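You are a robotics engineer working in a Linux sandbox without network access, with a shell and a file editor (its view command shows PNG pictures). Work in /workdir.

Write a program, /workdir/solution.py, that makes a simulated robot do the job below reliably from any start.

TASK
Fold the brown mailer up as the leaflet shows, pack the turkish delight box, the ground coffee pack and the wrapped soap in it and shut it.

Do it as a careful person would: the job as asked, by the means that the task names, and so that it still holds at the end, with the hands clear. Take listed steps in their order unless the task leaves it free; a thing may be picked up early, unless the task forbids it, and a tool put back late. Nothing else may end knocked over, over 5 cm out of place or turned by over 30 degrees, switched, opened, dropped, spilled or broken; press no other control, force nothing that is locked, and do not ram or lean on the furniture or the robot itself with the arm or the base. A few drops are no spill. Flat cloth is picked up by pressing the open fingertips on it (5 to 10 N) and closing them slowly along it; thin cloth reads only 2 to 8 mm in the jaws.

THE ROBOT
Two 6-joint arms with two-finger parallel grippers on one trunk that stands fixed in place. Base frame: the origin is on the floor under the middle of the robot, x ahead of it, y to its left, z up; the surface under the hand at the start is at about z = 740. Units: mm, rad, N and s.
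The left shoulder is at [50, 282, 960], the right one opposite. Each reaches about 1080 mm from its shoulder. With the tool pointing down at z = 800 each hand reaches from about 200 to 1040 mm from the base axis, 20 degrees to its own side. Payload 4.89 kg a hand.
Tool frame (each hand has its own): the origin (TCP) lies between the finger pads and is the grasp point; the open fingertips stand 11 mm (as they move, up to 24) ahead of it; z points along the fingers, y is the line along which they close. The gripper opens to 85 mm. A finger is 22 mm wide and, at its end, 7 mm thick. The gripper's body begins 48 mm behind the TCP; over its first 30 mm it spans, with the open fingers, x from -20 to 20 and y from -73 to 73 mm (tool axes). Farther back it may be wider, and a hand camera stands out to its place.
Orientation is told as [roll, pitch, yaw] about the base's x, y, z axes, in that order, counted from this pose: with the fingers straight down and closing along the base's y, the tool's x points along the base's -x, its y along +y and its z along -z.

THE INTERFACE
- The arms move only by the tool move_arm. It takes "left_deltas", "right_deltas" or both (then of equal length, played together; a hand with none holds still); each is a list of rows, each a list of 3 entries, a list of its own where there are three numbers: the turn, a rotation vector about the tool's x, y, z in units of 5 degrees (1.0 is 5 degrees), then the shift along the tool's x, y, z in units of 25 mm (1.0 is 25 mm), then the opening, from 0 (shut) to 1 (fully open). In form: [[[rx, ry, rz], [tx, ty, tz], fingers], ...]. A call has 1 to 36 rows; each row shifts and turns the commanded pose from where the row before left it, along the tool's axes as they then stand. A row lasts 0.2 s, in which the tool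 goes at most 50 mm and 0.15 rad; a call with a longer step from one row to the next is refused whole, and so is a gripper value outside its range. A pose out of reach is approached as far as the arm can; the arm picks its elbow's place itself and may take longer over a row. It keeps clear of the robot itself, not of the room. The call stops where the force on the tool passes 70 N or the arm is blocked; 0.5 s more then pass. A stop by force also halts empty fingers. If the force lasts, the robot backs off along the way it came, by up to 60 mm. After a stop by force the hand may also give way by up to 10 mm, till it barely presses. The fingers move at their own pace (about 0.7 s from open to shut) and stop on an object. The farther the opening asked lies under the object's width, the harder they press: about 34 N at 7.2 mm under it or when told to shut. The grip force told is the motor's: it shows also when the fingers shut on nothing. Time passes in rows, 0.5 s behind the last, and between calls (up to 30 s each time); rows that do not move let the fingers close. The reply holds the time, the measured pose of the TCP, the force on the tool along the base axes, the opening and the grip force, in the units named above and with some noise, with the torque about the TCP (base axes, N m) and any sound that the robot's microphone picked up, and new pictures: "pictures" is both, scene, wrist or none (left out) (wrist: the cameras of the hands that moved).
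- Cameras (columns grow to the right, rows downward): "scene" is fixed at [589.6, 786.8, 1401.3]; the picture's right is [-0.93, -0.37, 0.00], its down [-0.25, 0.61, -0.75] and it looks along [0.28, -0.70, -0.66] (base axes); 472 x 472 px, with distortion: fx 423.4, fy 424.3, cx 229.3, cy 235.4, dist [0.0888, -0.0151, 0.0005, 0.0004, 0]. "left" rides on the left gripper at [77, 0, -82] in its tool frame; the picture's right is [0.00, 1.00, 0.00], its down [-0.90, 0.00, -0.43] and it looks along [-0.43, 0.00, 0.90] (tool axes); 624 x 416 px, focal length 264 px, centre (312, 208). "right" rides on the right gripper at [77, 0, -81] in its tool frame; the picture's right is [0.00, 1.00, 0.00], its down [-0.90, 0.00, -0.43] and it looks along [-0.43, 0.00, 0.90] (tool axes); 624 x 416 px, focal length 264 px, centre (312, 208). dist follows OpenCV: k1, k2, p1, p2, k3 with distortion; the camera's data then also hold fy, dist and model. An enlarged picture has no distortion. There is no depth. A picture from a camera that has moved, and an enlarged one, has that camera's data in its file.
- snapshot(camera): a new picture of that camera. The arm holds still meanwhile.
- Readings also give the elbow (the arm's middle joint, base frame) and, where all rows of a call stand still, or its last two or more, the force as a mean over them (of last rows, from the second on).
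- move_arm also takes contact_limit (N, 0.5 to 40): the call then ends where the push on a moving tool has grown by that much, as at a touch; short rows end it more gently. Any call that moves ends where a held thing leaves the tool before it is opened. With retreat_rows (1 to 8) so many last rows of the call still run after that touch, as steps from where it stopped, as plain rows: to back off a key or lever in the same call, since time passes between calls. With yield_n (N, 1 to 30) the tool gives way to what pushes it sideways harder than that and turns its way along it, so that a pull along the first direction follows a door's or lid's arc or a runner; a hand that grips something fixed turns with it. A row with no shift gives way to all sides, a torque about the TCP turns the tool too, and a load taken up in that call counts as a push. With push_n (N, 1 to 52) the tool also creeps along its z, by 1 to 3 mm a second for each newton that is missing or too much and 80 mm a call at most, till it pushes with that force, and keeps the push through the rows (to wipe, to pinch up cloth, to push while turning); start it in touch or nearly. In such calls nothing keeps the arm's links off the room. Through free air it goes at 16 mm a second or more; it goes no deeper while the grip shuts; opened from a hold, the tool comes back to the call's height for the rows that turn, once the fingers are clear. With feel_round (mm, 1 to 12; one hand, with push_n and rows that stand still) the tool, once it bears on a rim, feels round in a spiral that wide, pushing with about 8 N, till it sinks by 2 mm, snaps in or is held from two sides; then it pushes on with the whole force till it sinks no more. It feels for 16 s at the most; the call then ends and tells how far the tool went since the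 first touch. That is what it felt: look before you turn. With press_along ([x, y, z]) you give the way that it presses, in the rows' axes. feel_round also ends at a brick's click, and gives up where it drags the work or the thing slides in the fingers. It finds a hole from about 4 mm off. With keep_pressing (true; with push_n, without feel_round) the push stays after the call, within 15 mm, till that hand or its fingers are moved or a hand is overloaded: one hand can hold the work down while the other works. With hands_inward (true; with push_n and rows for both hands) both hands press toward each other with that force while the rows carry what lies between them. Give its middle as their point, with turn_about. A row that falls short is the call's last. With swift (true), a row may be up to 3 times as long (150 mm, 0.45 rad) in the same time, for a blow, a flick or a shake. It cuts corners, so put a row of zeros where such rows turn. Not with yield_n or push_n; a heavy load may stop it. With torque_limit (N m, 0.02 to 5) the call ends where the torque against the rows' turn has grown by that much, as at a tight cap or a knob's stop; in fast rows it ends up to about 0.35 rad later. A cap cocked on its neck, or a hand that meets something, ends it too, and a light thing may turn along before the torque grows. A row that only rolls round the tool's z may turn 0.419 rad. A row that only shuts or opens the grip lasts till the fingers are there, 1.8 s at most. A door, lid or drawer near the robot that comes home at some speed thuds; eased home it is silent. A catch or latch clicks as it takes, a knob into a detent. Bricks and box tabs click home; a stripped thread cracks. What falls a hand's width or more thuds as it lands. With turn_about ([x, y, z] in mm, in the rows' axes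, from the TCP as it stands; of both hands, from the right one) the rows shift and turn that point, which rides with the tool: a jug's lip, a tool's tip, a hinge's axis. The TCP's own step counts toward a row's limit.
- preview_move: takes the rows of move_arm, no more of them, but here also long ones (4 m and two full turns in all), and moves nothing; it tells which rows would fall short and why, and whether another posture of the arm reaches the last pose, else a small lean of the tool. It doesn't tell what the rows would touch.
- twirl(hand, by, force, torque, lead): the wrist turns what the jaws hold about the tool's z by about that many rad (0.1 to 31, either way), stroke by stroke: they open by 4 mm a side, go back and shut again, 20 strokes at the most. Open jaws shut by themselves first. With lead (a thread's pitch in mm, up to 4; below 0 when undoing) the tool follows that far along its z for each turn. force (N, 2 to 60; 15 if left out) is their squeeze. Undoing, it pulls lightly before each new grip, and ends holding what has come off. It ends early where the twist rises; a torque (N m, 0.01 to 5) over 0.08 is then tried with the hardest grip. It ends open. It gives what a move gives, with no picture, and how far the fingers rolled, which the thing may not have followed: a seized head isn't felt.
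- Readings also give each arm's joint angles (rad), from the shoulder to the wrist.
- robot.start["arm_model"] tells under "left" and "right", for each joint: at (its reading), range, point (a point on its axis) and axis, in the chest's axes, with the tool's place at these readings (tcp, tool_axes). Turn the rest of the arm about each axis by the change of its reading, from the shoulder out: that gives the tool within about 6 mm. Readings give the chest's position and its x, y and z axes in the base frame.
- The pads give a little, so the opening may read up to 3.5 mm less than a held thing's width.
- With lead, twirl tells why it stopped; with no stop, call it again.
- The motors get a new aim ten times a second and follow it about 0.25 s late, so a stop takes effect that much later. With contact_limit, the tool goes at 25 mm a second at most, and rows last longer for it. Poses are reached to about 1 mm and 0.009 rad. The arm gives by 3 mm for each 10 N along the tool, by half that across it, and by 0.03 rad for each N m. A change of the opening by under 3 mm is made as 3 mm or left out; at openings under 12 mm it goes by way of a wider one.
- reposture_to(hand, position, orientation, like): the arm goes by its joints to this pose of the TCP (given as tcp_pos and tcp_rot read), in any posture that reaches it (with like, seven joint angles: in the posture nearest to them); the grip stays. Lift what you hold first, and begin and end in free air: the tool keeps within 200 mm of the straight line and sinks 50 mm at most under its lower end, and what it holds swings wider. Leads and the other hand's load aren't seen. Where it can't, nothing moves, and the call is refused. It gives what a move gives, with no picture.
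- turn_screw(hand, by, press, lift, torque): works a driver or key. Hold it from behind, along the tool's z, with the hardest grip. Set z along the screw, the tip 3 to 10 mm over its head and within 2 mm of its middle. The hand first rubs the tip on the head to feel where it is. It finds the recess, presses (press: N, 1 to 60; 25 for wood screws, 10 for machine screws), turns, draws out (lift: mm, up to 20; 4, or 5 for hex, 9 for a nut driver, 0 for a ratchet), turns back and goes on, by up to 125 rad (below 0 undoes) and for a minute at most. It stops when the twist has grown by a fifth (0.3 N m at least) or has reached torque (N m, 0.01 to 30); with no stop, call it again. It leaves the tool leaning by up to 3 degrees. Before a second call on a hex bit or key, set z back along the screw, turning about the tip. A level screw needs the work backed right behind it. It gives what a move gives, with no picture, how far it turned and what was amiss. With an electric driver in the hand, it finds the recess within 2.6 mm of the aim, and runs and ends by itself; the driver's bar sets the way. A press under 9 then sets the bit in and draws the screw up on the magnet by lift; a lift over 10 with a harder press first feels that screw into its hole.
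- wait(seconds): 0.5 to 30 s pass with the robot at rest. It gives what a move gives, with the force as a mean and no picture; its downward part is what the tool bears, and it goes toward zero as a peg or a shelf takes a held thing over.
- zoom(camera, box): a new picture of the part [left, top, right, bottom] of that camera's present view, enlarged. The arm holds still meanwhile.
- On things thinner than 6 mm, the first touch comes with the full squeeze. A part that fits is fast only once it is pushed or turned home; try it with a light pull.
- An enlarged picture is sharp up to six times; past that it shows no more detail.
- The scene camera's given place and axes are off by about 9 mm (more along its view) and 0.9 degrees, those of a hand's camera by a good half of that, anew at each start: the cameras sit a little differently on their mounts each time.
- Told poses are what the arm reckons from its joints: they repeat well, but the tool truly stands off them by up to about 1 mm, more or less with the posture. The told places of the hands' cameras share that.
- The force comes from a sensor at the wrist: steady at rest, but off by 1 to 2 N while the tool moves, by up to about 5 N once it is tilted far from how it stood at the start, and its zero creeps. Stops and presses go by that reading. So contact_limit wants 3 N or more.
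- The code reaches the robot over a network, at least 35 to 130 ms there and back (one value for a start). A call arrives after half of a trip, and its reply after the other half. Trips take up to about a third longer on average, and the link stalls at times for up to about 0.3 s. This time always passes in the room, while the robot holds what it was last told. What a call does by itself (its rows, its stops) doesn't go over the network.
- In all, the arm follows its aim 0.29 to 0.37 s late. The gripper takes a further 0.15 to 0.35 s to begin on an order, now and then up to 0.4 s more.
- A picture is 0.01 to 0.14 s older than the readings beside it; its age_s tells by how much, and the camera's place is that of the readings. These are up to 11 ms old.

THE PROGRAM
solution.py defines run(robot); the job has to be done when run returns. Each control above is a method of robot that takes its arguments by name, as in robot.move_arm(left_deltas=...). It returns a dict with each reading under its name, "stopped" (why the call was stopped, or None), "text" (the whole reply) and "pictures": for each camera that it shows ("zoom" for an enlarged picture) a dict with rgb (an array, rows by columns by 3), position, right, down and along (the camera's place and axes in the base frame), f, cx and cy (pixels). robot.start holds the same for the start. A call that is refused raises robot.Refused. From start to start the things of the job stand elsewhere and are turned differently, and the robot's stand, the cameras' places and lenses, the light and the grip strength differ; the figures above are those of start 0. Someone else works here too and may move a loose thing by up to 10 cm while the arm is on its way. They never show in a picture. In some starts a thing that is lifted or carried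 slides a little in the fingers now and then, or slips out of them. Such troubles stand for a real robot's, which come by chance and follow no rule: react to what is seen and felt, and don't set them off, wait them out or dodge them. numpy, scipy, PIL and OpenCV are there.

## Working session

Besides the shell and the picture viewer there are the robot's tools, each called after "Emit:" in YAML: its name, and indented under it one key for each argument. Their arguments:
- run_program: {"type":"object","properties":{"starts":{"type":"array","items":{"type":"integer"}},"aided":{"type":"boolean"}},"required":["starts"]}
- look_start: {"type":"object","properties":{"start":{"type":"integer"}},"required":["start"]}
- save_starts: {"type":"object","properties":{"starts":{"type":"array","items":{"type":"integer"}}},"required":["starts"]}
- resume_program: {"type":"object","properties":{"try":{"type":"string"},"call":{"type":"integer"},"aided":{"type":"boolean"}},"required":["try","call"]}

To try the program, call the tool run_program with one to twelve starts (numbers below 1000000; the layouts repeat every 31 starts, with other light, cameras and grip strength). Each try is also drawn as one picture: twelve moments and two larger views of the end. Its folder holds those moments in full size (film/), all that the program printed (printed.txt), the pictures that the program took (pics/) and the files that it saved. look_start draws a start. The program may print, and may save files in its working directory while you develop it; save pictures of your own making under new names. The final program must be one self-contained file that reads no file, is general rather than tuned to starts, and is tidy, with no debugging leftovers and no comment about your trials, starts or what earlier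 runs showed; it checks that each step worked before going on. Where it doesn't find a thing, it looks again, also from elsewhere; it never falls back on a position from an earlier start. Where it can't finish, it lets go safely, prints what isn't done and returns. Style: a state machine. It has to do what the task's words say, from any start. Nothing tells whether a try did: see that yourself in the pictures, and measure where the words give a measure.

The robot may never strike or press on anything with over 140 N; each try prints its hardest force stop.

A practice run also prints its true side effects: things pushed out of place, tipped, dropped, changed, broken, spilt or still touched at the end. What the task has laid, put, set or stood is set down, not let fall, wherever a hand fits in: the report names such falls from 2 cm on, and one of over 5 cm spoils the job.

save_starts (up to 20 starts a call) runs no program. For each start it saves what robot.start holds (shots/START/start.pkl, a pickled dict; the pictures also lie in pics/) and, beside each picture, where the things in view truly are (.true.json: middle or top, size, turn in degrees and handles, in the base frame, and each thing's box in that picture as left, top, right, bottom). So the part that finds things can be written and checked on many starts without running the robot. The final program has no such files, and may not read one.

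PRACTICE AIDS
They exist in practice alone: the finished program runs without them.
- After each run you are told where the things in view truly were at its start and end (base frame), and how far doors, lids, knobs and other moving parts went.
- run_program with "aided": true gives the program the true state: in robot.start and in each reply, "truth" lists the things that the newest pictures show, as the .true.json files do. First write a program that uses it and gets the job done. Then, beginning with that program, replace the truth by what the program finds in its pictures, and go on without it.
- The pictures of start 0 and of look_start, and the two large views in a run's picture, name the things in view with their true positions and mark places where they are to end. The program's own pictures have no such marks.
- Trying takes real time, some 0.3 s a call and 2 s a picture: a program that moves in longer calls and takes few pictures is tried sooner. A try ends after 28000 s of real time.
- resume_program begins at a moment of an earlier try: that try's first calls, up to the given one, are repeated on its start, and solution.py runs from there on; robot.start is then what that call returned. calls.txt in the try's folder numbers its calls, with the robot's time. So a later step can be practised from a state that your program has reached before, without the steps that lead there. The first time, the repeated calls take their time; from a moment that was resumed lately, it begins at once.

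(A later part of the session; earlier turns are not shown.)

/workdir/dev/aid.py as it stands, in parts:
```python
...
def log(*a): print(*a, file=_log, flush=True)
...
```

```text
truly, parts that move: brown mailer front wall turns from 90 (shut) to 0 (open) degrees: 0 at the start, -0.5 to 162.2 on the way, 89.1 at the end; brown mailer right front ear turns from 90 (shut) to 0 (open) degrees: -0 at the start, -76 to 161.4 on the way, 89.5 at the end; brown mailer left front ear turns from 90 (shut) to 0 (open) degrees: -0 at the start, -76 to 162.4 on the way, 89.5 at the end; brown mailer right inner wall turns from 90 (shut) to 0 (open) degrees: 0 at the start, 0 to 109.1 on the way, 91.2 at the end; brown mailer right wall top turns from 90 (shut) to 0 (open) degrees: 0 at the start, 0 to 99.2 on the way, 88.1 at the end; brown mailer right outer wall turns from 90 (shut) to 0 (open) degrees: 0 at the start, 0 to 90.4 on the way, 89.6 at the end; brown mailer left outer wall turns from 90 (shut) to 0 (open) degrees: 0 at the start, -1.1 to 90.4 on the way, 89.6 at the end; brown mailer left wall top turns from 90 (shut) to 0 (open) degrees: 0 at the start, -0.8 to 99.5 on the way, 82 at the end
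The mailer is folded, packed and shut.

start 6: the program ran to its end; ended at 488 s after 408 calls; force stops 0; side effects: none; picture: runs/023_start6/film.png
truly, at the start (base frame, mm): brown mailer middle [751.0, 210.0, 741.0], turned -51.0 degrees; turkish delight box middle [772.0, -256.0, 755.0], turned 88.0 degrees; brown mailer inside top [754.0, 213.0, 743.0], turned -51.0 degrees; ground coffee pack middle [711.0, -159.0, 754.0], turned 88.0 degrees; wrapped soap middle [647.0, -256.0, 754.0], turned 88.0 degrees; brown mailer left outer wall middle [668.0, 311.0, 741.0], turned to 0.0 degrees (shut 90.0, open 0.0); brown mailer left wall top middle [646.0, 338.0, 741.0], turned to 0.0 degrees (shut 90.0, open 0.0); brown mailer left front ear middle [602.0, 247.0, 741.0], turned to -0.0 degrees (shut 90.0, open 0.0); cream goods tray middle [714.0, -209.0, 747.0], turned 88.0 degrees; brown mailer left inner wall middle [625.0, 364.0, 741.0], turned to 0.0 degrees (shut 90.0, open 0.0); brown mailer left back ear middle [744.0, 363.0, 741.0], turned to 0.0 degrees (shut 90.0, open 0.0); brown mailer front wall middle [679.0, 151.0, 741.0], turned to 0.0 degrees (shut 90.0, open 0.0); brown mailer back wall middle [823.0, 269.0, 741.0], turned to -0.0 degrees (shut 90.0, open 0.0); brown mailer left lid wing middle [824.0, 413.0, 741.0], turned to 0.0 degrees (shut 90.0, open 0.0); brown mailer lid middle [893.0, 327.0, 741.0], turned to 0.0 degrees (shut 90.0, open 0.0); brown mailer right outer wall middle [833.0, 109.0, 741.0], turned to 0.0 degrees (shut 90.0, open 0.0)
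truly, at the end (base frame, mm): brown mailer right wall top middle [643.0, 36.0, 805.0], turned to 89.5 degrees (shut 90.0, open 0.0); brown mailer left wall top middle [649.0, 227.0, 805.0], turned to 89.7 degrees (shut 90.0, open 0.0); brown mailer right outer wall middle [643.0, 33.0, 773.0], turned to 89.6 degrees (shut 90.0, open 0.0); brown mailer right lid wing middle [644.0, 44.0, 779.0], turned to 89.0 degrees (shut 90.0, open 0.0); brown mailer left outer wall middle [649.0, 230.0, 773.0], turned to 89.6 degrees (shut 90.0, open 0.0); brown mailer right inner wall middle [643.0, 40.0, 774.0], turned to 89.9 degrees (shut 90.0, open 0.0); brown mailer left lid wing middle [649.0, 219.0, 779.0], turned to 89.0 degrees (shut 90.0, open 0.0); brown mailer left inner wall middle [649.0, 223.0, 774.0], turned to 89.7 degrees (shut 90.0, open 0.0); brown mailer lid middle [647.0, 131.0, 802.0], turned to 91.0 degrees (shut 90.0, open 0.0); brown mailer front wall middle [584.0, 133.0, 773.0], turned to 89.2 degrees (shut 90.0, open 0.0); brown mailer tuck flap middle [587.0, 133.0, 772.0], turned to 88.6 degrees (shut 90.0, open 0.0); cream goods tray middle [714.0, -209.0, 747.0], turned 88.0 degrees; brown mailer back wall middle [707.0, 129.0, 773.0], turned to 91.2 degrees (shut 90.0, open 0.0)
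truly, parts that move: brown mailer left outer wall turns from 90 (shut) to 0 (open) degrees: 0 at the start, 0 to 90.4 on the way, 89.6 at the end; brown mailer left wall top turns from 90 (shut) to 0 (open) degrees: 0 at the start, -0.7 to 98.7 on the way, 89.7 at the end; brown mailer left front ear turns from 90 (shut) to 0 (open) degrees: -0 at the start, -76.9 to 164.7 on the way, 89.5 at the end; brown mailer left inner wall turns from 90 (shut) to 0 (open) degrees: 0 at the start, 0 to 109.7 on the way, 89.7 at the end; brown mailer left back ear turns from 90 (shut) to 0 (open) degrees: 0 at the start, -77.4 to 155.2 on the way, 89.5 at the end; brown mailer front wall turns from 90 (shut) to 0 (open) degrees: 0 at the start, -0.7 to 162.5 on the way, 89.2 at the end; brown mailer back wall turns from 90 (shut) to 0 (open) degrees: -0 at the start, -0.2 to 162.4 on the way, 91.2 at the end; brown mailer left lid wing turns from 90 (shut) to 0 (open) degrees: 0 at the start, -3.9 to 96.2 on the way, 89 at the end
The mailer is folded, packed and shut.

start 10: the program ran to its end; ended at 499 s after 403 calls; force stops 0; side effects: none; picture: runs/023_start10/film.png
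truly, at the start (base frame, mm): brown mailer middle [760.0, 156.0, 741.0], turned -61.0 degrees; turkish delight box middle [731.0, -278.0, 755.0], turned -7.0 degrees; brown mailer inside top [764.0, 158.0, 743.0], turned -61.0 degrees; ground coffee pack middle [832.0, -224.0, 754.0], turned -7.0 degrees; wrapped soap middle [740.0, -153.0, 754.0], turned -7.0 degrees; brown mailer left front ear middle [620.0, 218.0, 741.0], turned to -0.0 degrees (shut 90.0, open 0.0); brown mailer front wall middle [680.0, 111.0, 741.0], turned to 0.0 degrees (shut 90.0, open 0.0); brown mailer left outer wall middle [697.0, 270.0, 741.0], turned to 0.0 degrees (shut 90.0, open 0.0); brown mailer left wall top middle [680.0, 300.0, 741.0], turned to 0.0 degrees (shut 90.0, open 0.0); brown mailer left inner wall middle [663.0, 330.0, 741.0], turned to 0.0 degrees (shut 90.0, open 0.0); brown mailer right front ear middle [740.0, 5.0, 741.0], turned to -0.0 degrees (shut 90.0, open 0.0); cream goods tray middle [782.0, -224.0, 747.0], turned -7.0 degrees; brown mailer left back ear middle [780.0, 308.0, 741.0], turned to 0.0 degrees (shut 90.0, open 0.0); brown mailer back wall middle [842.0, 202.0, 741.0], turned to -0.0 degrees (shut 90.0, open 0.0); brown mailer right outer wall middle [824.0, 43.0, 741.0], turned to 0.0 degrees (shut 90.0, open 0.0); brown mailer right wall top middle [841.0, 12.0, 741.0], turned to 0.0 degrees (shut 90.0, open 0.0)
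truly, at the end (base frame, mm): brown mailer left wall top middle [704.0, 226.0, 805.0], turned to 90.1 degrees (shut 90.0, open 0.0); brown mailer right wall top middle [695.0, 36.0, 805.0], turned to 88.4 degrees (shut 90.0, open 0.0); brown mailer left outer wall middle [704.0, 229.0, 773.0], turned to 89.6 degrees (shut 90.0, open 0.0); brown mailer left lid wing middle [703.0, 218.0, 781.0], turned to 89.0 degrees (shut 90.0, open 0.0); brown mailer right outer wall middle [695.0, 32.0, 773.0], turned to 89.6 degrees (shut 90.0, open 0.0); brown mailer right lid wing middle [695.0, 43.0, 781.0], turned to 89.0 degrees (shut 90.0, open 0.0); brown mailer left inner wall middle [704.0, 222.0, 773.0], turned to 89.2 degrees (shut 90.0, open 0.0); brown mailer right inner wall middle [696.0, 39.0, 774.0], turned to 90.9 degrees (shut 90.0, open 0.0); brown mailer lid middle [700.0, 131.0, 804.0], turned to 88.9 degrees (shut 90.0, open 0.0); brown mailer tuck flap middle [641.0, 133.0, 776.0], turned to 90.7 degrees (shut 90.0, open 0.0); brown mailer front wall middle [638.0, 134.0, 773.0], turned to 89.2 degrees (shut 90.0, open 0.0); brown mailer back wall middle [760.0, 128.0, 773.0], turned to 91.2 degrees (shut 90.0, open 0.0); cream goods tray middle [782.0, -224.0, 747.0], turned -7.0 degrees
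truly, parts that move: brown mailer left front ear turns from 90 (shut) to 0 (open) degrees: -0 at the start, -75.3 to 164.7 on the way, 89.5 at the end; brown mailer front wall turns from 90 (shut) to 0 (open) degrees: 0 at the start, -0.4 to 162 on the way, 89.2 at the end; brown mailer left outer wall turns from 90 (shut) to 0 (open) degrees: 0 at the start, -2.3 to 90.4 on the way, 89.6 at the end; brown mailer left wall top turns from 90 (shut) to 0 (open) degrees: 0 at the start, -0.8 to 99.4 on the way, 90.1 at the end; brown mailer left inner wall turns from 90 (shut) to 0 (open) degrees: 0 at the start, 0 to 109.8 on the way, 89.2 at the end; brown mailer right front ear turns from 90 (shut) to 0 (open) degrees: -0 at the start, -75.3 to 163.1 on the way, 89.5 at the end; brown mailer left back ear turns from 90 (shut) to 0 (open) degrees: 0 at the start, -76.6 to 158.1 on the way, 89.5 at the end; brown mailer back wall turns from 90 (shut) to 0 (open) degrees: -0 at the start, -0 to 162.2 on the way, 91.2 at the end
The mailer is folded, packed and shut.

start 15: the program ran to its end; ended at 558 s after 445 calls; force stops 0; side effects: none; picture: runs/023_start15/film.png
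truly, at the start (base frame, mm): brown mailer middle [751.0, 225.0, 741.0], turned -54.0 degrees; turkish delight box middle [710.0, -120.0, 755.0], turned -90.0 degrees; brown mailer inside top [754.0, 228.0, 743.0], turned -54.0 degrees; ground coffee pack middle [775.0, -215.0, 754.0], turned -90.0 degrees; wrapped soap middle [835.0, -115.0, 754.0], turned -90.0 degrees; brown mailer left front ear middle [605.0, 271.0, 741.0], turned to -0.0 degrees (shut 90.0, open 0.0); brown mailer left wall top middle [655.0, 359.0, 741.0], turned to 0.0 degrees (shut 90.0, open 0.0); brown mailer left inner wall middle [635.0, 387.0, 741.0], turned to 0.0 degrees (shut 90.0, open 0.0); brown mailer left outer wall middle [675.0, 331.0, 741.0], turned to 0.0 degrees (shut 90.0, open 0.0); brown mailer front wall middle [676.0, 171.0, 741.0], turned to 0.0 degrees (shut 90.0, open 0.0); cream goods tray middle [770.0, -165.0, 747.0], turned -90.0 degrees; brown mailer left back ear middle [754.0, 378.0, 741.0], turned to 0.0 degrees (shut 90.0, open 0.0); brown mailer back wall middle [827.0, 280.0, 741.0], turned to -0.0 degrees (shut 90.0, open 0.0); brown mailer right front ear middle [748.0, 73.0, 741.0], turned to -0.0 degrees (shut 90.0, open 0.0)
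truly, at the end (base frame, mm): brown mailer right wall top middle [647.0, 44.0, 805.0], turned to 88.8 degrees (shut 90.0, open 0.0); brown mailer left wall top middle [648.0, 234.0, 804.0], turned to 92.0 degrees (shut 90.0, open 0.0); brown mailer right outer wall middle [647.0, 40.0, 773.0], turned to 89.6 degrees (shut 90.0, open 0.0); brown mailer left outer wall middle [648.0, 237.0, 773.0], turned to 89.6 degrees (shut 90.0, open 0.0); brown mailer right lid wing middle [646.0, 51.0, 781.0], turned to 89.0 degrees (shut 90.0, open 0.0); brown mailer left lid wing middle [647.0, 226.0, 781.0], turned to 89.0 degrees (shut 90.0, open 0.0); brown mailer right inner wall middle [647.0, 47.0, 774.0], turned to 90.6 degrees (shut 90.0, open 0.0); brown mailer left inner wall middle [648.0, 230.0, 773.0], turned to 87.3 degrees (shut 90.0, open 0.0); brown mailer lid middle [647.0, 139.0, 804.0], turned to 89.3 degrees (shut 90.0, open 0.0); brown mailer tuck flap middle [588.0, 139.0, 775.0], turned to 90.3 degrees (shut 90.0, open 0.0); brown mailer front wall middle [585.0, 139.0, 773.0], turned to 89.1 degrees (shut 90.0, open 0.0); cream goods tray middle [770.0, -165.0, 747.0], turned -90.0 degrees; brown mailer back wall middle [708.0, 139.0, 773.0], turned to 91.2 degrees (shut 90.0, open 0.0)
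truly, parts that move: brown mailer left front ear turns from 90 (shut) to 0 (open) degrees: -0 at the start, -75.8 to 159.2 on the way, 89.5 at the end; brown mailer left wall top turns from 90 (shut) to 0 (open) degrees: 0 at the start, -0.8 to 99.4 on the way, 92 at the end; brown mailer left inner wall turns from 90 (shut) to 0 (open) degrees: 0 at the start, 0 to 105.7 on the way, 87.3 at the end; brown mailer left outer wall turns from 90 (shut) to 0 (open) degrees: 0 at the start, -1.5 to 90.4 on the way, 89.6 at the end; brown mailer front wall turns from 90 (shut) to 0 (open) degrees: 0 at the start, -0.3 to 162.1 on the way, 89.1 at the end; brown mailer left back ear turns from 90 (shut) to 0 (open) degrees: 0 at the start, -76.5 to 160.5 on the way, 89.5 at the end; brown mailer back wall turns from 90 (shut) to 0 (open) degrees: -0 at the start, -0 to 162.2 on the way, 91.2 at the end; brown mailer right front ear turns from 90 (shut) to 0 (open) degrees: -0 at the start, -75.8 to 166.2 on the way, 89.5 at the end
Trouble in rolling the side walls over the ears: the tabs on the right did not click home
The mailer is folded, packed and shut.

start 5: the program ran to its end; ended at 493 s after 417 calls; force stops 0; side effects: none; picture: runs/023_start5/film.png
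truly, at the start (base frame, mm): brown mailer middle [690.0, 270.0, 741.0], turned -88.0 degrees; turkish delight box middle [685.0, -137.0, 755.0], turned -85.0 degrees; brown mailer inside top [694.0, 270.0, 743.0], turned -88.0 degrees; ground coffee pack middle [758.0, -227.0, 754.0], turned -85.0 degrees; wrapped soap middle [809.0, -122.0, 754.0], turned -85.0 degrees; brown mailer left front ear middle [594.0, 390.0, 741.0], turned to -0.0 degrees (shut 90.0, open 0.0); brown mailer left outer wall middle [686.0, 400.0, 741.0], turned to 0.0 degrees (shut 90.0, open 0.0); brown mailer left wall top middle [684.0, 435.0, 741.0], turned to 0.0 degrees (shut 90.0, open 0.0); brown mailer front wall middle [597.0, 267.0, 741.0], turned to 0.0 degrees (shut 90.0, open 0.0); brown mailer left inner wall middle [683.0, 469.0, 741.0], turned to 0.0 degrees (shut 90.0, open 0.0); brown mailer left back ear middle [778.0, 396.0, 741.0], turned to 0.0 degrees (shut 90.0, open 0.0); brown mailer back wall middle [783.0, 273.0, 741.0], turned to -0.0 degrees (shut 90.0, open 0.0); brown mailer right front ear middle [602.0, 145.0, 741.0], turned to 0.0 degrees (shut 90.0, open 0.0); brown mailer right outer wall middle [694.0, 140.0, 741.0], turned to 0.0 degrees (shut 90.0, open 0.0); brown mailer left lid wing middle [872.0, 387.0, 741.0], turned to 0.0 degrees (shut 90.0, open 0.0); cream goods tray middle [749.0, -177.0, 747.0], turned -85.0 degrees
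truly, at the end (base frame, mm): brown mailer right wall top middle [645.0, 37.0, 804.0], turned to 91.4 degrees (shut 90.0, open 0.0); brown mailer left wall top middle [648.0, 228.0, 804.0], turned to 91.4 degrees (shut 90.0, open 0.0); brown mailer right outer wall middle [645.0, 34.0, 773.0], turned to 89.6 degrees (shut 90.0, open 0.0); brown mailer left outer wall middle [648.0, 231.0, 773.0], turned to 89.6 degrees (shut 90.0, open 0.0); brown mailer right lid wing middle [645.0, 45.0, 779.0], turned to 89.0 degrees (shut 90.0, open 0.0); brown mailer left lid wing middle [648.0, 220.0, 779.0], turned to 89.0 degrees (shut 90.0, open 0.0); brown mailer right inner wall middle [645.0, 41.0, 773.0], turned to 88.0 degrees (shut 90.0, open 0.0); brown mailer left inner wall middle [648.0, 224.0, 773.0], turned to 87.9 degrees (shut 90.0, open 0.0); brown mailer lid middle [647.0, 133.0, 802.0], turned to 91.0 degrees (shut 90.0, open 0.0); brown mailer front wall middle [585.0, 134.0, 773.0], turned to 89.2 degrees (shut 90.0, open 0.0); brown mailer tuck flap middle [588.0, 134.0, 772.0], turned to 88.6 degrees (shut 90.0, open 0.0); cream goods tray middle [749.0, -177.0, 747.0], turned -85.0 degrees; brown mailer back wall middle [707.0, 131.0, 773.0], turned to 91.2 degrees (shut 90.0, open 0.0)
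truly, parts that move: brown mailer left front ear turns from 90 (shut) to 0 (open) degrees: -0 at the start, -75.8 to 162.7 on the way, 89.5 at the end; brown mailer left outer wall turns from 90 (shut) to 0 (open) degrees: 0 at the start, -0.7 to 90.1 on the way, 89.6 at the end; brown mailer left wall top turns from 90 (shut) to 0 (open) degrees: 0 at the start, -0.8 to 98.6 on the way, 91.4 at the end; brown mailer front wall turns from 90 (shut) to 0 (open) degrees: 0 at the start, -0.6 to 162.1 on the way, 89.2 at the end; brown mailer left inner wall turns from 90 (shut) to 0 (open) degrees: 0 at the start, 0 to 109.5 on the way, 87.9 at the end; brown mailer left back ear turns from 90 (shut) to 0 (open) degrees: 0 at the start, -76.3 to 156.8 on the way, 89.5 at the end; brown mailer back wall turns from 90 (shut) to 0 (open) degrees: -0 at the start, -0.1 to 162.1 on the way, 91.2 at the end; brown mailer right front ear turns from 90 (shut) to 0 (open) degrees: 0 at the start, -75.8 to 164.7 on the way, 89.5 at the end
The mailer is folded, packed and shut.

start 7: the program ran to its end; ended at 326 s after 241 calls; force stops 0; side effects: none; picture: runs/023_start7/film.png
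truly, at the start (base frame, mm): brown mailer middle [746.0, 204.0, 741.0], turned -58.0 degrees; turkish delight box middle [714.0, -243.0, 755.0], turned 9.0 degrees; brown mailer inside top [749.0, 206.0, 743.0], turned -58.0 degrees; ground coffee pack middle [797.0, -163.0, 754.0], turned 9.0 degrees; wrapped soap middle [689.0, -120.0, 754.0], turned 9.0 degrees; cream goods tray middle [748.0, -176.0, 747.0], turned 9.0 degrees; brown mailer left front ear middle [603.0, 259.0, 741.0], turned to -0.0 degrees (shut 90.0, open 0.0); brown mailer front wall middle [667.0, 155.0, 741.0], turned to 0.0 degrees (shut 90.0, open 0.0); brown mailer left outer wall middle [677.0, 314.0, 741.0], turned to 0.0 degrees (shut 90.0, open 0.0); brown mailer left wall top middle [658.0, 344.0, 741.0], turned to 0.0 degrees (shut 90.0, open 0.0); brown mailer left inner wall middle [640.0, 373.0, 741.0], turned to 0.0 degrees (shut 90.0, open 0.0); brown mailer right front ear middle [733.0, 52.0, 741.0], turned to -0.0 degrees (shut 90.0, open 0.0); brown mailer left back ear middle [758.0, 356.0, 741.0], turned to 0.0 degrees (shut 90.0, open 0.0); brown mailer back wall middle [825.0, 254.0, 741.0], turned to -0.0 degrees (shut 90.0, open 0.0); brown mailer right outer wall middle [815.0, 94.0, 741.0], turned to 0.0 degrees (shut 90.0, open 0.0); orange napkin middle [1019.0, -367.0, 758.0], its own corners [[1027.0, -348.0, 741.0], [1121.0, -393.0, 741.0], [931.0, -357.0, 780.0], [883.0, -353.0, 741.0]], 22% lying open
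truly, at the end (base frame, mm): brown mailer middle [642.0, 234.0, 741.0], turned -91.0 degrees; turkish delight box middle [714.0, -243.0, 755.0], turned 9.0 degrees; brown mailer inside top [646.0, 234.0, 743.0], turned -91.0 degrees; ground coffee pack middle [797.0, -163.0, 754.0], turned 9.0 degrees; wrapped soap middle [689.0, -120.0, 754.0], turned 9.0 degrees; brown mailer right lid wing middle [700.0, 122.0, 865.0], turned to 1.3 degrees (shut 90.0, open 0.0); brown mailer left lid wing middle [705.0, 343.0, 865.0], turned to 1.2 degrees (shut 90.0, open 0.0); brown mailer right wall top middle [639.0, 139.0, 806.0], turned to 69.5 degrees (shut 90.0, open 0.0); brown mailer left front ear middle [610.0, 333.0, 772.0], turned to 82.9 degrees (shut 90.0, open 0.0); brown mailer right front ear middle [605.0, 139.0, 772.0], turned to 89.6 degrees (shut 90.0, open 0.0); brown mailer left inner wall middle [646.0, 433.0, 743.0], turned to 0.6 degrees (shut 90.0, open 0.0); brown mailer right outer wall middle [639.0, 135.0, 773.0], turned to 89.8 degrees (shut 90.0, open 0.0); brown mailer right inner wall middle [640.0, 143.0, 776.0], turned to 108.5 degrees (shut 90.0, open 0.0); brown mailer left wall top middle [646.0, 399.0, 742.0], turned to 0.4 degrees (shut 90.0, open 0.0); brown mailer left outer wall middle [645.0, 364.0, 742.0], turned to 0.4 degrees (shut 90.0, open 0.0); brown mailer left back ear middle [678.0, 331.0, 772.0], turned to 82.7 degrees (shut 90.0, open 0.0)
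truly, parts that move: brown mailer left front ear turns from 90 (shut) to 0 (open) degrees: -0 at the start, -76 to 159.5 on the way, 82.9 at the end; brown mailer front wall turns from 90 (shut) to 0 (open) degrees: 0 at the start, -0.2 to 162.2 on the way, 89.8 at the end; brown mailer left outer wall turns from 90 (shut) to 0 (open) degrees: 0 at the start, -1.5 to 13.1 on the way, 0.4 at the end; brown mailer left wall top turns from 90 (shut) to 0 (open) degrees: 0 at the start, -0.7 to 0.6 on the way, 0.4 at the end; brown mailer left inner wall turns from 90 (shut) to 0 (open) degrees: 0 at the start, 0 to 1.1 on the way, 0.6 at the end; brown mailer right front ear turns from 90 (shut) to 0 (open) degrees: -0 at the start, -76 to 163 on the way, 89.6 at the end; brown mailer left back ear turns from 90 (shut) to 0 (open) degrees: 0 at the start, -76.1 to 159.4 on the way, 82.7 at the end; brown mailer back wall turns from 90 (shut) to 0 (open) degrees: -0 at the start, -0 to 162 on the way, 89.8 at the end
Trouble in rolling the side walls over the ears: the right inner wall does not lie against the outer one
Trouble in rolling the side walls over the ears: the tabs on the right did not click home
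Not done: rolling the side walls over the ears; packing the goods; creasing the tuck flap; shutting the lid

start 8: the program ran to its end; ended at 530 s after 451 calls; force stops 0; side effects: none; picture: runs/023_start8/film.png
truly, at the start (base frame, mm): brown mailer middle [780.0, 209.0, 741.0], turned -68.0 degrees; turkish delight box middle [710.0, -120.0, 755.0], turned -90.0 degrees; brown mailer inside top [784.0, 211.0, 743.0], turned -68.0 degrees; ground coffee pack middle [775.0, -215.0, 754.0], turned -90.0 degrees; wrapped soap middle [835.0, -115.0, 754.0], turned -90.0 degrees; brown mailer left inner wall middle [706.0, 394.0, 741.0], turned to 0.0 degrees (shut 90.0, open 0.0); brown mailer left wall top middle [718.0, 362.0, 741.0], turned to 0.0 degrees (shut 90.0, open 0.0); brown mailer left outer wall middle [731.0, 330.0, 741.0], turned to 0.0 degrees (shut 90.0, open 0.0); brown mailer left front ear middle [649.0, 288.0, 741.0], turned to -0.0 degrees (shut 90.0, open 0.0); brown mailer left back ear middle [819.0, 357.0, 741.0], turned to 0.0 degrees (shut 90.0, open 0.0); brown mailer front wall middle [694.0, 175.0, 741.0], turned to 0.0 degrees (shut 90.0, open 0.0); brown mailer back wall middle [866.0, 244.0, 741.0], turned to -0.0 degrees (shut 90.0, open 0.0); brown mailer left lid wing middle [911.0, 381.0, 741.0], turned to 0.0 degrees (shut 90.0, open 0.0); cream goods tray middle [770.0, -165.0, 747.0], turned -90.0 degrees; brown mailer lid middle [951.0, 278.0, 741.0], turned to -0.0 degrees (shut 90.0, open 0.0); brown mailer right front ear middle [740.0, 61.0, 741.0], turned to -0.0 degrees (shut 90.0, open 0.0)
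truly, at the end (base frame, mm): brown mailer right wall top middle [646.0, 43.0, 805.0], turned to 90.2 degrees (shut 90.0, open 0.0); brown mailer left wall top middle [654.0, 233.0, 804.0], turned to 90.6 degrees (shut 90.0, open 0.0); brown mailer right outer wall middle [646.0, 39.0, 773.0], turned to 89.6 degrees (shut 90.0, open 0.0); brown mailer left outer wall middle [655.0, 236.0, 773.0], turned to 89.6 degrees (shut 90.0, open 0.0); brown mailer right lid wing middle [646.0, 51.0, 779.0], turned to 89.0 degrees (shut 90.0, open 0.0); brown mailer left lid wing middle [654.0, 225.0, 779.0], turned to 89.0 degrees (shut 90.0, open 0.0); brown mailer right inner wall middle [646.0, 47.0, 773.0], turned to 89.1 degrees (shut 90.0, open 0.0); brown mailer left inner wall middle [654.0, 229.0, 773.0], turned to 88.8 degrees (shut 90.0, open 0.0); brown mailer lid middle [650.0, 138.0, 803.0], turned to 90.5 degrees (shut 90.0, open 0.0); brown mailer tuck flap middle [591.0, 140.0, 773.0], turned to 89.1 degrees (shut 90.0, open 0.0); brown mailer front wall middle [588.0, 141.0, 773.0], turned to 89.2 degrees (shut 90.0, open 0.0); cream goods tray middle [770.0, -165.0, 747.0], turned -90.0 degrees; brown mailer back wall middle [711.0, 135.0, 773.0], turned to 91.2 degrees (shut 90.0, open 0.0)
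truly, parts that move: brown mailer left inner wall turns from 90 (shut) to 0 (open) degrees: 0 at the start, 0 to 109.3 on the way, 88.8 at the end; brown mailer left wall top turns from 90 (shut) to 0 (open) degrees: 0 at the start, -0.8 to 99.4 on the way, 90.6 at the end; brown mailer left outer wall turns from 90 (shut) to 0 (open) degrees: 0 at the start, -0.5 to 90.4 on the way, 89.6 at the end; brown mailer left front ear turns from 90 (shut) to 0 (open) degrees: -0 at the start, -76.3 to 164.5 on the way, 89.5 at the end; brown mailer left back ear turns from 90 (shut) to 0 (open) degrees: 0 at the start, -76.5 to 157.2 on the way, 89.5 at the end; brown mailer front wall turns from 90 (shut) to 0 (open) degrees: 0 at the start, -0.2 to 162.3 on the way, 89.2 at the end; brown mailer back wall turns from 90 (shut) to 0 (open) degrees: -0 at the start, -0 to 162.1 on the way, 91.2 at the end; brown mailer left lid wing turns from 90 (shut) to 0 (open) degrees: 0 at the start, -4 to 95.2 on the way, 89 at the end
Trouble in rolling the side walls over the ears: the tabs on the right did not click home
The mailer is folded, packed and shut.

start 9: the program ran to its end; ended at 518 s after 406 calls; force stops 0; side effects: none; picture: runs/023_start9/film.png
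truly, at the start (base frame, mm): brown mailer middle [764.0, 306.0, 741.0], turned -75.0 degrees; turkish delight box middle [758.0, -104.0, 755.0], turned -98.0 degrees; brown mailer inside top [768.0, 307.0, 743.0], turned -75.0 degrees; ground coffee pack middle [810.0, -207.0, 754.0], turned -98.0 degrees; wrapped soap middle [883.0, -115.0, 754.0], turned -98.0 degrees; cream goods tray middle [812.0, -156.0, 747.0], turned -98.0 degrees; brown mailer left front ear middle [645.0, 401.0, 741.0], turned to -0.0 degrees (shut 90.0, open 0.0); brown mailer front wall middle [675.0, 283.0, 741.0], turned to 0.0 degrees (shut 90.0, open 0.0); brown mailer right front ear middle [707.0, 165.0, 741.0], turned to -0.0 degrees (shut 90.0, open 0.0); brown mailer left outer wall middle [731.0, 432.0, 741.0], turned to 0.0 degrees (shut 90.0, open 0.0); brown mailer left wall top middle [722.0, 466.0, 741.0], turned to 0.0 degrees (shut 90.0, open 0.0); brown mailer right inner wall middle [815.0, 114.0, 741.0], turned to 0.0 degrees (shut 90.0, open 0.0); brown mailer left inner wall middle [714.0, 499.0, 741.0], turned to 0.0 degrees (shut 90.0, open 0.0); brown mailer right wall top middle [807.0, 147.0, 741.0], turned to 0.0 degrees (shut 90.0, open 0.0); brown mailer right outer wall middle [798.0, 181.0, 741.0], turned to 0.0 degrees (shut 90.0, open 0.0)
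truly, at the end (base frame, mm): brown mailer right wall top middle [695.0, 69.0, 805.0], turned to 85.7 degrees (shut 90.0, open 0.0); brown mailer left wall top middle [703.0, 259.0, 804.0], turned to 91.4 degrees (shut 90.0, open 0.0); brown mailer left outer wall middle [703.0, 262.0, 773.0], turned to 89.6 degrees (shut 90.0, open 0.0); brown mailer right outer wall middle [695.0, 66.0, 773.0], turned to 89.6 degrees (shut 90.0, open 0.0); brown mailer left lid wing middle [702.0, 251.0, 780.0], turned to 89.0 degrees (shut 90.0, open 0.0); brown mailer right lid wing middle [695.0, 77.0, 780.0], turned to 89.0 degrees (shut 90.0, open 0.0); brown mailer right inner wall middle [695.0, 73.0, 774.0], turned to 93.7 degrees (shut 90.0, open 0.0); brown mailer left inner wall middle [703.0, 255.0, 773.0], turned to 88.0 degrees (shut 90.0, open 0.0); brown mailer lid middle [699.0, 164.0, 803.0], turned to 90.2 degrees (shut 90.0, open 0.0); brown mailer tuck flap middle [640.0, 166.0, 773.0], turned to 89.4 degrees (shut 90.0, open 0.0); brown mailer front wall middle [637.0, 167.0, 773.0], turned to 89.1 degrees (shut 90.0, open 0.0); cream goods tray middle [812.0, -156.0, 747.0], turned -98.0 degrees; brown mailer back wall middle [760.0, 161.0, 773.0], turned to 91.2 degrees (shut 90.0, open 0.0)
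truly, parts that move: brown mailer left front ear turns from 90 (shut) to 0 (open) degrees: -0 at the start, -72.5 to 163.9 on the way, 89.5 at the end; brown mailer front wall turns from 90 (shut) to 0 (open) degrees: 0 at the start, -0.4 to 161.4 on the way, 89.1 at the end; brown mailer right front ear turns from 90 (shut) to 0 (open) degrees: -0 at the start, -72.5 to 164.9 on the way, 89.5 at the end; brown mailer left outer wall turns from 90 (shut) to 0 (open) degrees: 0 at the start, -0.2 to 90.4 on the way, 89.6 at the end; brown mailer left wall top turns from 90 (shut) to 0 (open) degrees: 0 at the start, -0.7 to 99.3 on the way, 91.4 at the end; brown mailer right inner wall turns from 90 (shut) to 0 (open) degrees: 0 at the start, 0 to 109.4 on the way, 93.7 at the end; brown mailer left inner wall turns from 90 (shut) to 0 (open) degrees: 0 at the start, 0 to 109.2 on the way, 88 at the end; brown mailer right wall top turns from 90 (shut) to 0 (open) degrees: 0 at the start, 0 to 99.1 on the way, 85.7 at the end
The mailer is folded, packed and shut.
```

```bash
cd /workdir; grep -H WRONG runs/023_*/log.txt | sed 's/runs.023_start//; s/.log.txt//; s/  */ /g' | cut -c1-150; cat > dev/locks.sh <<'E'
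#!/bin/bash
for r in "$@"; do echo "=== $r"; awk '/^#[0-9]+ t[0-9]+ (lock_side|seat_side|right_back|catch)/{p=1} /^(==|#[0-9]+ t[0-9]+ (look|park|let_go|curl|pinch|back_off))/{p=0} p' /workdir/runs/$r/log.txt | sed 's/  */ /g; s/\[ /[/g; s/; the commanded.*//; s/stopped in row/row/; s/the force on the tool changed by as much as was asked/CONTACT/; s/(\(right\|left\) hand)//' | awk '/^#/{printf "\n%s",$0;next}{printf " |%s",$0}' | sed 's/ e\[[^]]*\]//; s/ ([0-9,.-]*) t/ t/; s/ [LR][BF]E=[0-9]*//g; s/ FW=90//; s/ t0//; s/ .LW=[0-9]*//g; s/ t[0-9]* / /;s/_side//' | cut -c1-170; echo; done
E
chmod +x dev/locks.sh; dev/locks.sh 023_start7 023_start15 023_start8
```

```text
1: SEE #137 left (639.7,265.4,-0.3) score 0.118 0.8s err [-0.3 0.4 -0.3] BW=80/81 LFE=91/85 LBE=97/83 WRONG
1: SEE #169 right (639.3,264.8,0.9) score 0.132 0.9s err [-1.7 -1.2 0.9] BW=76/78 RFE=77/83 RBE=78/156 WRONG
1: GOOD #303 ground coffee pack None score 0.000 err None WRONG
1: GOOD #336 wrapped soap (630.3,154.0,0.7) score 0.194 err [ 6.3 -1. -0.3] WRONG
1: SEE #360 left (648.1,184.5,-0.5) score 0.103 0.5s err [-0.9 -0.5 0.7] LID=-2/-2 LLW=-6/1 WRONG
10: SEE #137 left (690.4,234.7,-1.3) score 0.139 1.0s err [-1.6 -0.3 -0.3] BW=81/82 LFE=75/86 LBE=91/83 WRONG
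10: SEE #169 right (690.0,233.8,-1.0) score 0.138 1.0s err [-1. -1.2 0. ] BW=77/78 RFE=80/85 RBE=77/154 WRONG
10: GOOD #281 ground coffee pack None score 0.000 err None WRONG
10: GOOD #338 wrapped soap (679.2,102.2,-1.2) score 0.187 err [ 4.2 -0.8 -0.2] WRONG
10: SEE #359 left (699.0,131.1,-2.3) score 0.143 0.4s err [-1. -0.9 0.1] TF=18/59 WRONG
15: SEE #137 left (639.3,235.5,-1.2) score 0.133 1.1s err [-1.7 0.5 -1.2] BW=80/82 LFE=82/83 LBE=97/84 WRONG
15: SEE #169 right (638.6,234.4,-1.0) score 0.141 0.8s err [-1.4 0.4 -0. ] BW=79/81 RFE=82/88 RBE=79/156 WRONG
15: SEE #202 right (639.9,233.5,-1.8) score 0.117 0.6s err [-1.1 0.5 -0.8] ROW=89/90 RWT=89/69 RIW=88/109 WRONG
15: GOOD #382 wrapped soap (632.1,110.0,-0.3) score 0.191 err [ 4.1 1. -0.3] WRONG
15: SEE #406 left (646.6,137.5,-0.4) score 0.126 0.5s err [-0.4 -0.5 -0.1] LID=-2/-3 LLW=-6/1 WRONG
15: SEE #442 left (644.5,138.9,-0.1) score 0.176 0.8s err [-2.5 -0.1 0.2] LID=92/89 TF=120/90 WRONG
2: SEE #137 left (737.3,317.6,-0.6) score 0.139 0.8s err [-2.7 -0.4 -0.6] BW=80/82 LFE=92/85 LBE=93/83 WRONG
2: SEE #169 right (737.2,317.4,0.3) score 0.141 0.8s err [-0.8 -0.6 0.3] BW=79/81 RFE=83/87 RBE=79/156 WRONG
2: GOOD #338 wrapped soap (728.6,210.2,1.1) score 0.185 err [5.6 0.2 0.1] WRONG
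2: SEE #359 left (744.4,239.5,-1.1) score 0.128 0.5s err [-1.6 -0.5 0.1] TF=44/57 WRONG
2: SEE #362 left (744.4,239.3,-0.7) score 0.122 0.7s err [-1.6 -0.7 0.5] LID=-1/-3 LLW=-7/1 WRONG
2: SEE #400 left (740.8,240.6,-0.7) score 0.180 0.8s err [-3.2 0.6 0.5] LID=92/90 TF=156/90 WRONG
4: SEE #137 left (648.5,250.1,-2.9) score 0.124 2.0s err [0.5 0.1 0.1] BW=80/82 LFE=81/84 LBE=97/83 WRONG
4: SEE #169 right (649.3,249.9,-2.8) score 0.112 1.1s err [ 0.3 -0.1 0.2] BW=79/80 RFE=88/84 RBE=79/158 WRONG
4: GOOD #248 turkish delight box (756.5,-197.0,2.7) score 0.122 err [-5.5 4. -0.3] WRONG
4: GOOD #281 ground coffee pack None score 0.000 err None WRONG
4: GOOD #338 wrapped soap (632.6,142.5,-2.5) score 0.179 err [ 4.6 -0.5 0.5] WRONG
4: SEE #342 right (650.0,168.8,-2.3) score 0.143 0.7s err [ 1. -1.2 -0. ] LID=2/1 RLW=-5/1 WRONG
4: SEE #362 left (652.1,170.4,-4.0) score 0.133 0.5s err [ 1.1 -0.6 0.1] LID=-2/-2 LLW=-5/1 WRONG
4: SEE #400 left (650.8,171.8,-2.8) score 0.177 1.4s err [-0.2 -0.2 1. ] LID=94/90 TF=104/90 WRONG
5: SEE #151 left (638.6,234.7,-1.1) score 0.132 1.1s err [-1.4 0.7 -1.1] BW=80/81 LFE=81/85 LBE=97/81 WRONG
5: SEE #183 right (637.7,234.4,-0.7) score 0.119 0.7s err [-1.3 1.4 0.3] BW=79/81 RFE=81/86 RBE=92/158 WRONG
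5: SEE #356 right (642.2,131.1,0.1) score 0.160 0.7s err [-0.8 0.1 -0.2] LID=1/1 RLW=-5/1 WRONG
5: SEE #376 left (644.6,133.0,-1.4) score 0.133 0.5s err [-1.4 1. 0.1] LID=-2/-2 LLW=-7/1 WRONG
6: WRONG
6: SEE #144 left (639.9,234.5,-1.4) score 0.140 1.1s err [-2.1 1.5 -0.4] BW=81/82 LFE=83/86 LBE=95/83 WRONG
6: SEE #176 right (639.3,234.8,-1.1) score 0.130 0.7s err [-1.7 1.8 -0.1] BW=81/82 RFE=95/87 RBE=79/157 WRONG
6: SEE #349 right (644.9,129.9,0.3) score 0.157 0.7s err [-1.1 0.9 0.3] LID=1/1 RLW=-5/1 WRONG
7: SEE #137 left (641.3,235.2,-0.8) score 0.141 0.9s err [ 0.3 0.2 -0.8] BW=79/82 LFE=81/83 LBE=93/83 WRONG
7: SEE #169 right (641.9,234.9,0.0) score 0.132 0.9s err [-0.1 -0.1 0. ] BW=79/81 RFE=0/85 RBE=80/158 WRONG
7: SEE #200 right (641.3,234.0,0.1) score 0.134 0.6s err [-0.7 -0. 1.1] ROW=52/50 RWT=50/56 RIW=96/55 WRONG
8: SEE #143 left (643.2,233.3,-2.7) score 0.119 0.7s err [-1.8 0.3 -0.7] BW=80/82 LFE=83/86 LBE=92/82 WRONG
8: SEE #175 right (642.2,232.3,-2.6) score 0.128 1.0s err [-0.8 -0.7 0.4] BW=76/79 RFE=-0/86 RBE=78/156 WRONG
8: SEE #208 right (643.7,232.2,-3.5) score 0.105 0.5s err [-0.3 -0.8 -0.5] ROW=89/90 RWT=91/76 RIW=90/103 WRONG
8: GOOD #353 ground coffee pack None score 0.000 err None WRONG
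8: GOOD #386 wrapped soap (633.3,106.8,-4.2) score 0.189 err [ 5.3 -0.2 -2.2] WRONG
9: SEE #142 left (687.5,238.0,-1.4) score 0.139 1.0s err [-2.5 1. -0.4] BW=80/81 LFE=85/89 LBE=93/81 WRONG
9: SEE #174 right (686.6,237.3,-0.4) score 0.134 0.9s err [-2.4 0.3 0.6] BW=79/81 RFE=-2/87 RBE=79/156 WRONG
9: SEE #345 right (694.0,160.0,-0.3) score 0.155 0.6s err [-1. 1. -0.] LID=-0/1 RLW=-5/1 WRONG
9: SEE #365 left (696.6,161.9,-2.8) score 0.134 0.7s err [-1.4 -0.1 0.2] LID=-2/-2 LLW=-5/1 WRONG
=== 023_start7

#171 right_back_wall r:[78.1 -208.8 120.7] F[0.6 0.4 -1.3] w0.0 | BW=92
#181 lock r:[0.4 -85.6 25.8] F[0.5 -3.5 0.9] w32.5 | BW=87 RIW=55 ROW=90 RWT=99
#183 lock r:[-0.3 -89.1 26.5] F[-1.2 3.2 1.1] w24.3 | BW=87 RIW=63 ROW=90 RWT=98
#185 lock r:[-0.1 -93. 27.5] F[-2. 6. 2.5] w18.4 | BW=87 RIW=85 ROW=89 RWT=82
#187 seat r:[36.4 -93.7 35.8] F[-4.7 4.6 -0.1] w15.6 | BW=86 RIW=97 ROW=89 RWT=75
#189 seat r:[36.8 -94. 36. ] F[-4. 2.8 1. ] w13.7 | BW=86 RIW=102 ROW=90 RWT=72
#191 seat r:[-21.7 -184.3 151.4] F[-0.8 0.5 -0.6] w30.4 | BW=85 RIW=55 ROW=50 RWT=56 |TROUBLE Trouble('the right inner wall does not lie against the outer one')
#215 right_back_wall r:[78. -210.1 121. ] F[-0. 1. -1.6] w0.0 | BW=92 RWT=56
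#217 catch r:[0.2 -149.7 65.5] F[-0.1 -0. -0.9] w85.1 | BW=92 RIW=54 ROW=49 RWT=56
#219 catch r:[0.8 -73.6 57.4] F[-0.1 -2.1 -2.1] w62.9 | t2 BW=90 FW=92 RIW=54 ROW=88 RWT=56
#221 lock r:[1.1 -86. 25.9] F[0.2 -2.7 0.1] w31.9 | BW=90 RIW=77 ROW=90 RWT=80
#223 lock r:[0.6 -90. 25.7] F[-0.3 0.3 -0.4] w20.7 | BW=90 RIW=85 ROW=90 RWT=81
#225 lock r:[0.8 -94.4 26.3] F[-0.9 3.1 -0.1] w12.7 | BW=90 RIW=105 ROW=90 RWT=70
#227 seat r:[38.8 -95.3 35.9] F[-1.4 0.2 -0.6] w14.8 | BW=90 RIW=105 ROW=90 RWT=70
#229 seat r:[38.6 -95.1 36.2] F[-1.3 -0.2 -0.3] w10.8 | BW=90 RIW=108 ROW=90 RWT=70 | TEXT row 16 : CONTACT
#231 seat r:[38.8 -94.9 24.2] F[-0.9 -0.2 1.1] w10.8 | BW=90 RIW=109 ROW=90 RWT=69
#233 seat r:[-20.9 -184.7 139.4] F[-0.8 0.3 -0.2] w30.4 | BW=90 RWT=70 |TROUBLE Trouble('the tabs on the right did not click home')

=== 023_start15

#171 right_back_wall r:[77.9 -209.7 120.5] F[2.7 0.5 1.6] w0.0 | BW=92
#181 lock r:[0.7 -85.8 26.3] F[1.3 -3.9 0.4] w31.9 | BW=86 RIW=56 ROW=90 RWT=99
#183 lock r:[0. -89. 26.9] F[1. 1.6 0.5] w22.8 | BW=86 RIW=68 ROW=90 RWT=94
#185 lock r:[0.1 -93.3 27.9] F[0.6 5.3 3.4] w16.0 | BW=86 RIW=95 ROW=89 RWT=76
#187 seat r:[37.5 -94.3 35.8] F[1.4 1.1 -3. ] w15.2 | BW=86 RIW=99 ROW=89 RWT=73
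#189 seat r:[37.7 -94.7 36. ] F[1.8 0.9 -1.8] w12.0 | BW=86 RIW=106 ROW=90 RWT=70 | TEXT row 16 : CONTACT
#191 seat r:[38.6 -94.6 24.3] F[1.9 0.3 -1.5] w10.4 | BW=86 RIW=110 ROW=90 RWT=69
#193 seat r:[-20.8 -185.3 138.9] F[2.1 -1.3 -1.8] w30.4 | BW=86 RIW=110 ROW=90 RWT=69 |TROUBLE Trouble('the tabs on the right did not click home')
#219 right_back_wall r:[78.4 -209.5 120.6] F[2.8 0.4 1.2] w0.0 | BW=92 RWT=54
#221 catch r:[0.5 -150.1 65. ] F[3.6 0. 0.9] w84.7 | RIW=63 ROW=51 RWT=54
#223 catch r:[0.7 -74.2 57.9] F[2.9 -1.9 -0.5] w62.9 | t1 BW=90 FW=91 RIW=63 ROW=88 RWT=54
#225 lock r:[0.3 -86. 25.5] F[1.3 -3.8 -0.9] w31.2 | BW=90 RIW=84 ROW=90 RWT=73 | TEXT row 4 : the held thing left the tool
#228 lock r:[-0.1 -89.9 25.6] F[1.4 -1.8 1.2] w20.7 | BW=90 RIW=91 ROW=90 RWT=75
#229 lock r:[-0.1 -89.9 25.6] F[1.4 -1.8 1.2] w20.7 | BW=90 RIW=91 ROW=90 RWT=75
#231 lock r:[-0.7 -94.4 25.8] F[0.6 0.8 0.2] w12.3 | BW=90 RIW=107 ROW=90 RWT=70
#233 seat r:[37.2 -94.6 35.4] F[2.4 -1.1 -2.2] w14.4 | BW=90 RIW=108 ROW=90 RWT=70
#235 seat r:[37.1 -94. 35.5] F[1.1 0.3 -2. ] w10.4 | BW=90 RIW=110 ROW=90 RWT=69 | TEXT heard: click, click | row 17 : CONTACT
#237 seat r:[37.6 -94. 22. ] F[1.2 -0.9 0.1] w10.1 | BW=90 RIW=90 ROW=90 RWT=90
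#239 seat r:[-24.8 -185. 136.1] F[2.1 -1.5 -2.5] w30.4 | BW=90 ROW=90 RWT=89
#256 right_back_wall l:[77.7 209.7 121.4] F[-0.7 -1.6 1.5] w0.0 | t1 BW=91 FW=91 RIW=90 ROW=90 RWT=89
#266 lock l:[1. 86.2 27.1] F[2.4 5.1 -1.4] w31.5 | BW=90 LIW=55 LOW=90 LWT=99 RIW=90 ROW=90 RWT=89
#268 lock l:[1.2 89.5 27.6] F[1.2 -1.3 3.7] w22.0 | BW=90 LIW=73 LOW=90 LWT=90 RIW=90 ROW=90 RWT=89
#270 lock l:[0.6 93.4 28.5] F[1.6 -4.8 3.6] w16.3 | BW=90 LIW=93 LOW=89 LWT=77 RIW=90 ROW=90 RWT=89
#272 seat l:[38. 94.1 36.8] F[0.1 -2.5 -2. ] w17.7 | BW=90 LIW=88 LOW=89 LWT=80 RIW=90 ROW=90 RWT=89
#274 seat l:[39. 95.8 37.3] F[1.5 -0.2 -0.6] w9.7 | BW=90 LIW=106 LOW=90 LWT=74 RIW=90 ROW=90 RWT=89 | TEXT heard: click, click | row 15 : CONTACT
#276 seat l:[37.8 95.6 21.5] F[1.7 -0.1 1.7] w9.7 | BW=90 LIW=87 LOW=90 LWT=94 RIW=90 ROW=90 RWT=89
#278 seat l:[-21.9 185.4 135.3] F[1.5 -0. -1.7] w30.0 | BW=90 LOW=90 LWT=92 RIW=90 ROW=90 RWT=89

=== 023_start8

#177 right_back_wall r:[79.1 -209.5 120.9] F[0.1 -0.5 -0.6] w0.0 | BW=92
#187 lock r:[0.4 -85.9 26.2] F[0.8 -4.9 1.1] w31.2 | BW=86 RIW=56 ROW=90 RWT=99
#189 lock r:[0.4 -89.7 26.8] F[-0.8 -0.4 2.5] w22.4 | BW=86 RIW=74 ROW=90 RWT=89
#191 lock r:[0.3 -93.7 27.9] F[0.3 2.6 4.9] w15.3 | BW=86 RIW=97 ROW=89 RWT=75
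#193 seat r:[38.4 -94.3 35.8] F[-1.8 -0.7 -0.4] w14.8 | BW=86 RIW=104 ROW=90 RWT=71
#195 seat r:[38.4 -94.8 35.9] F[-1.5 -0.9 0.3] w10.4 | BW=86 RIW=109 ROW=90 RWT=69 | TEXT row 16 : CONTACT
#197 seat r:[38.6 -94.8 24.2] F[-0.8 -1.8 3.1] w10.4 | BW=86 RIW=110 ROW=90 RWT=69
#199 seat r:[-22.1 -184.9 138.9] F[-1.7 0. -0.3] w29.5 | BW=86 RIW=104 ROW=90 RWT=76 |TROUBLE Trouble('the tabs on the right did not click home')
#223 right_back_wall r:[79. -209.8 120.9] F[0.4 -0.5 -1.5] w0.0 | BW=91 RIW=102
#225 catch r:[0.5 -149.5 65. ] F[-0.2 -0.8 -0.8] w84.8 | BW=91 RIW=102 ROW=90 RWT=77
#227 catch r:[1. -73.4 58.3] F[-0.4 -1.3 -0.2] w62.0 | BW=91 RIW=100 ROW=90 RWT=79 | TEXT heard: click, click
#229 lock r:[1.1 -85.6 26.3] F[0.8 -2.8 0.1] w31.2 | BW=91 RIW=99 ROW=90 RWT=80
#231 lock r:[1.2 -90. 25.9] F[-0.8 -0.7 -0.4] w20.4 | BW=91 RIW=99 ROW=90 RWT=80
#233 lock r:[0.8 -94.6 25.8] F[-1.5 1.5 -0.3] w10.8 | BW=91 RIW=99 ROW=90 RWT=80
#235 seat r:[39.1 -95.5 36. ] F[-1.9 -0.7 -0.4] w14.4 | BW=91 RIW=99 ROW=90 RWT=80
#237 seat r:[38.5 -94.6 35.8] F[-2.9 1.7 -0.4] w9.7 | BW=91 RIW=100 ROW=90 RWT=80 | TEXT row 17 : CONTACT
#239 seat r:[38.2 -94.4 21.8] F[-2.3 0.2 1.9] w9.7 | BW=91 RIW=89 ROW=90 RWT=92
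#241 seat r:[-22.1 -184.6 135.8] F[-0.7 -0.3 -0.4] w29.5 | BW=91 ROW=90 RWT=91
#260 right_back_wall l:[78.3 209.1 120.7] F[-1.9 -2.6 0.3] w0.0 | BW=91 FW=91 RIW=89 ROW=90 RWT=91
#270 lock l:[1. 85.6 26.5] F[-0.2 7. 0.2] w31.2 | BW=89 LIW=56 LOW=90 LWT=99 RIW=89 ROW=90 RWT=90
#272 lock l:[0.7 88.7 27.2] F[-0.3 -1.2 4.1] w22.0 | BW=89 LIW=75 LOW=90 LWT=88 RIW=89 ROW=90 RWT=90
#274 lock l:[0.5 93. 27.8] F[1.2 -4.1 5.3] w14.8 | BW=89 LIW=98 LOW=89 LWT=74 RIW=89 ROW=90 RWT=90
#276 seat l:[38.6 94.5 35.9] F[-3.7 0.5 -0.1] w14.8 | BW=89 LIW=101 LOW=89 LWT=72 RIW=89 ROW=90 RWT=90
#278 seat l:[38.8 94.9 36.3] F[-3. 2.1 1.2] w10.8 | BW=89 LIW=109 LOW=90 LWT=69 RIW=89 ROW=90 RWT=90 | TEXT heard: click, click | row 15 : CONTACT
#280 seat l:[38. 95. 21.6] F[-3.8 2.1 3.7] w9.7 | BW=89 LIW=88 LOW=90 LWT=92 RIW=89 ROW=90 RWT=90
#282 seat l:[-23.4 185.8 135. ] F[-4. 1.1 0.1] w30.4 | BW=89 LOW=90 LWT=91 RIW=89 ROW=90 RWT=90
```

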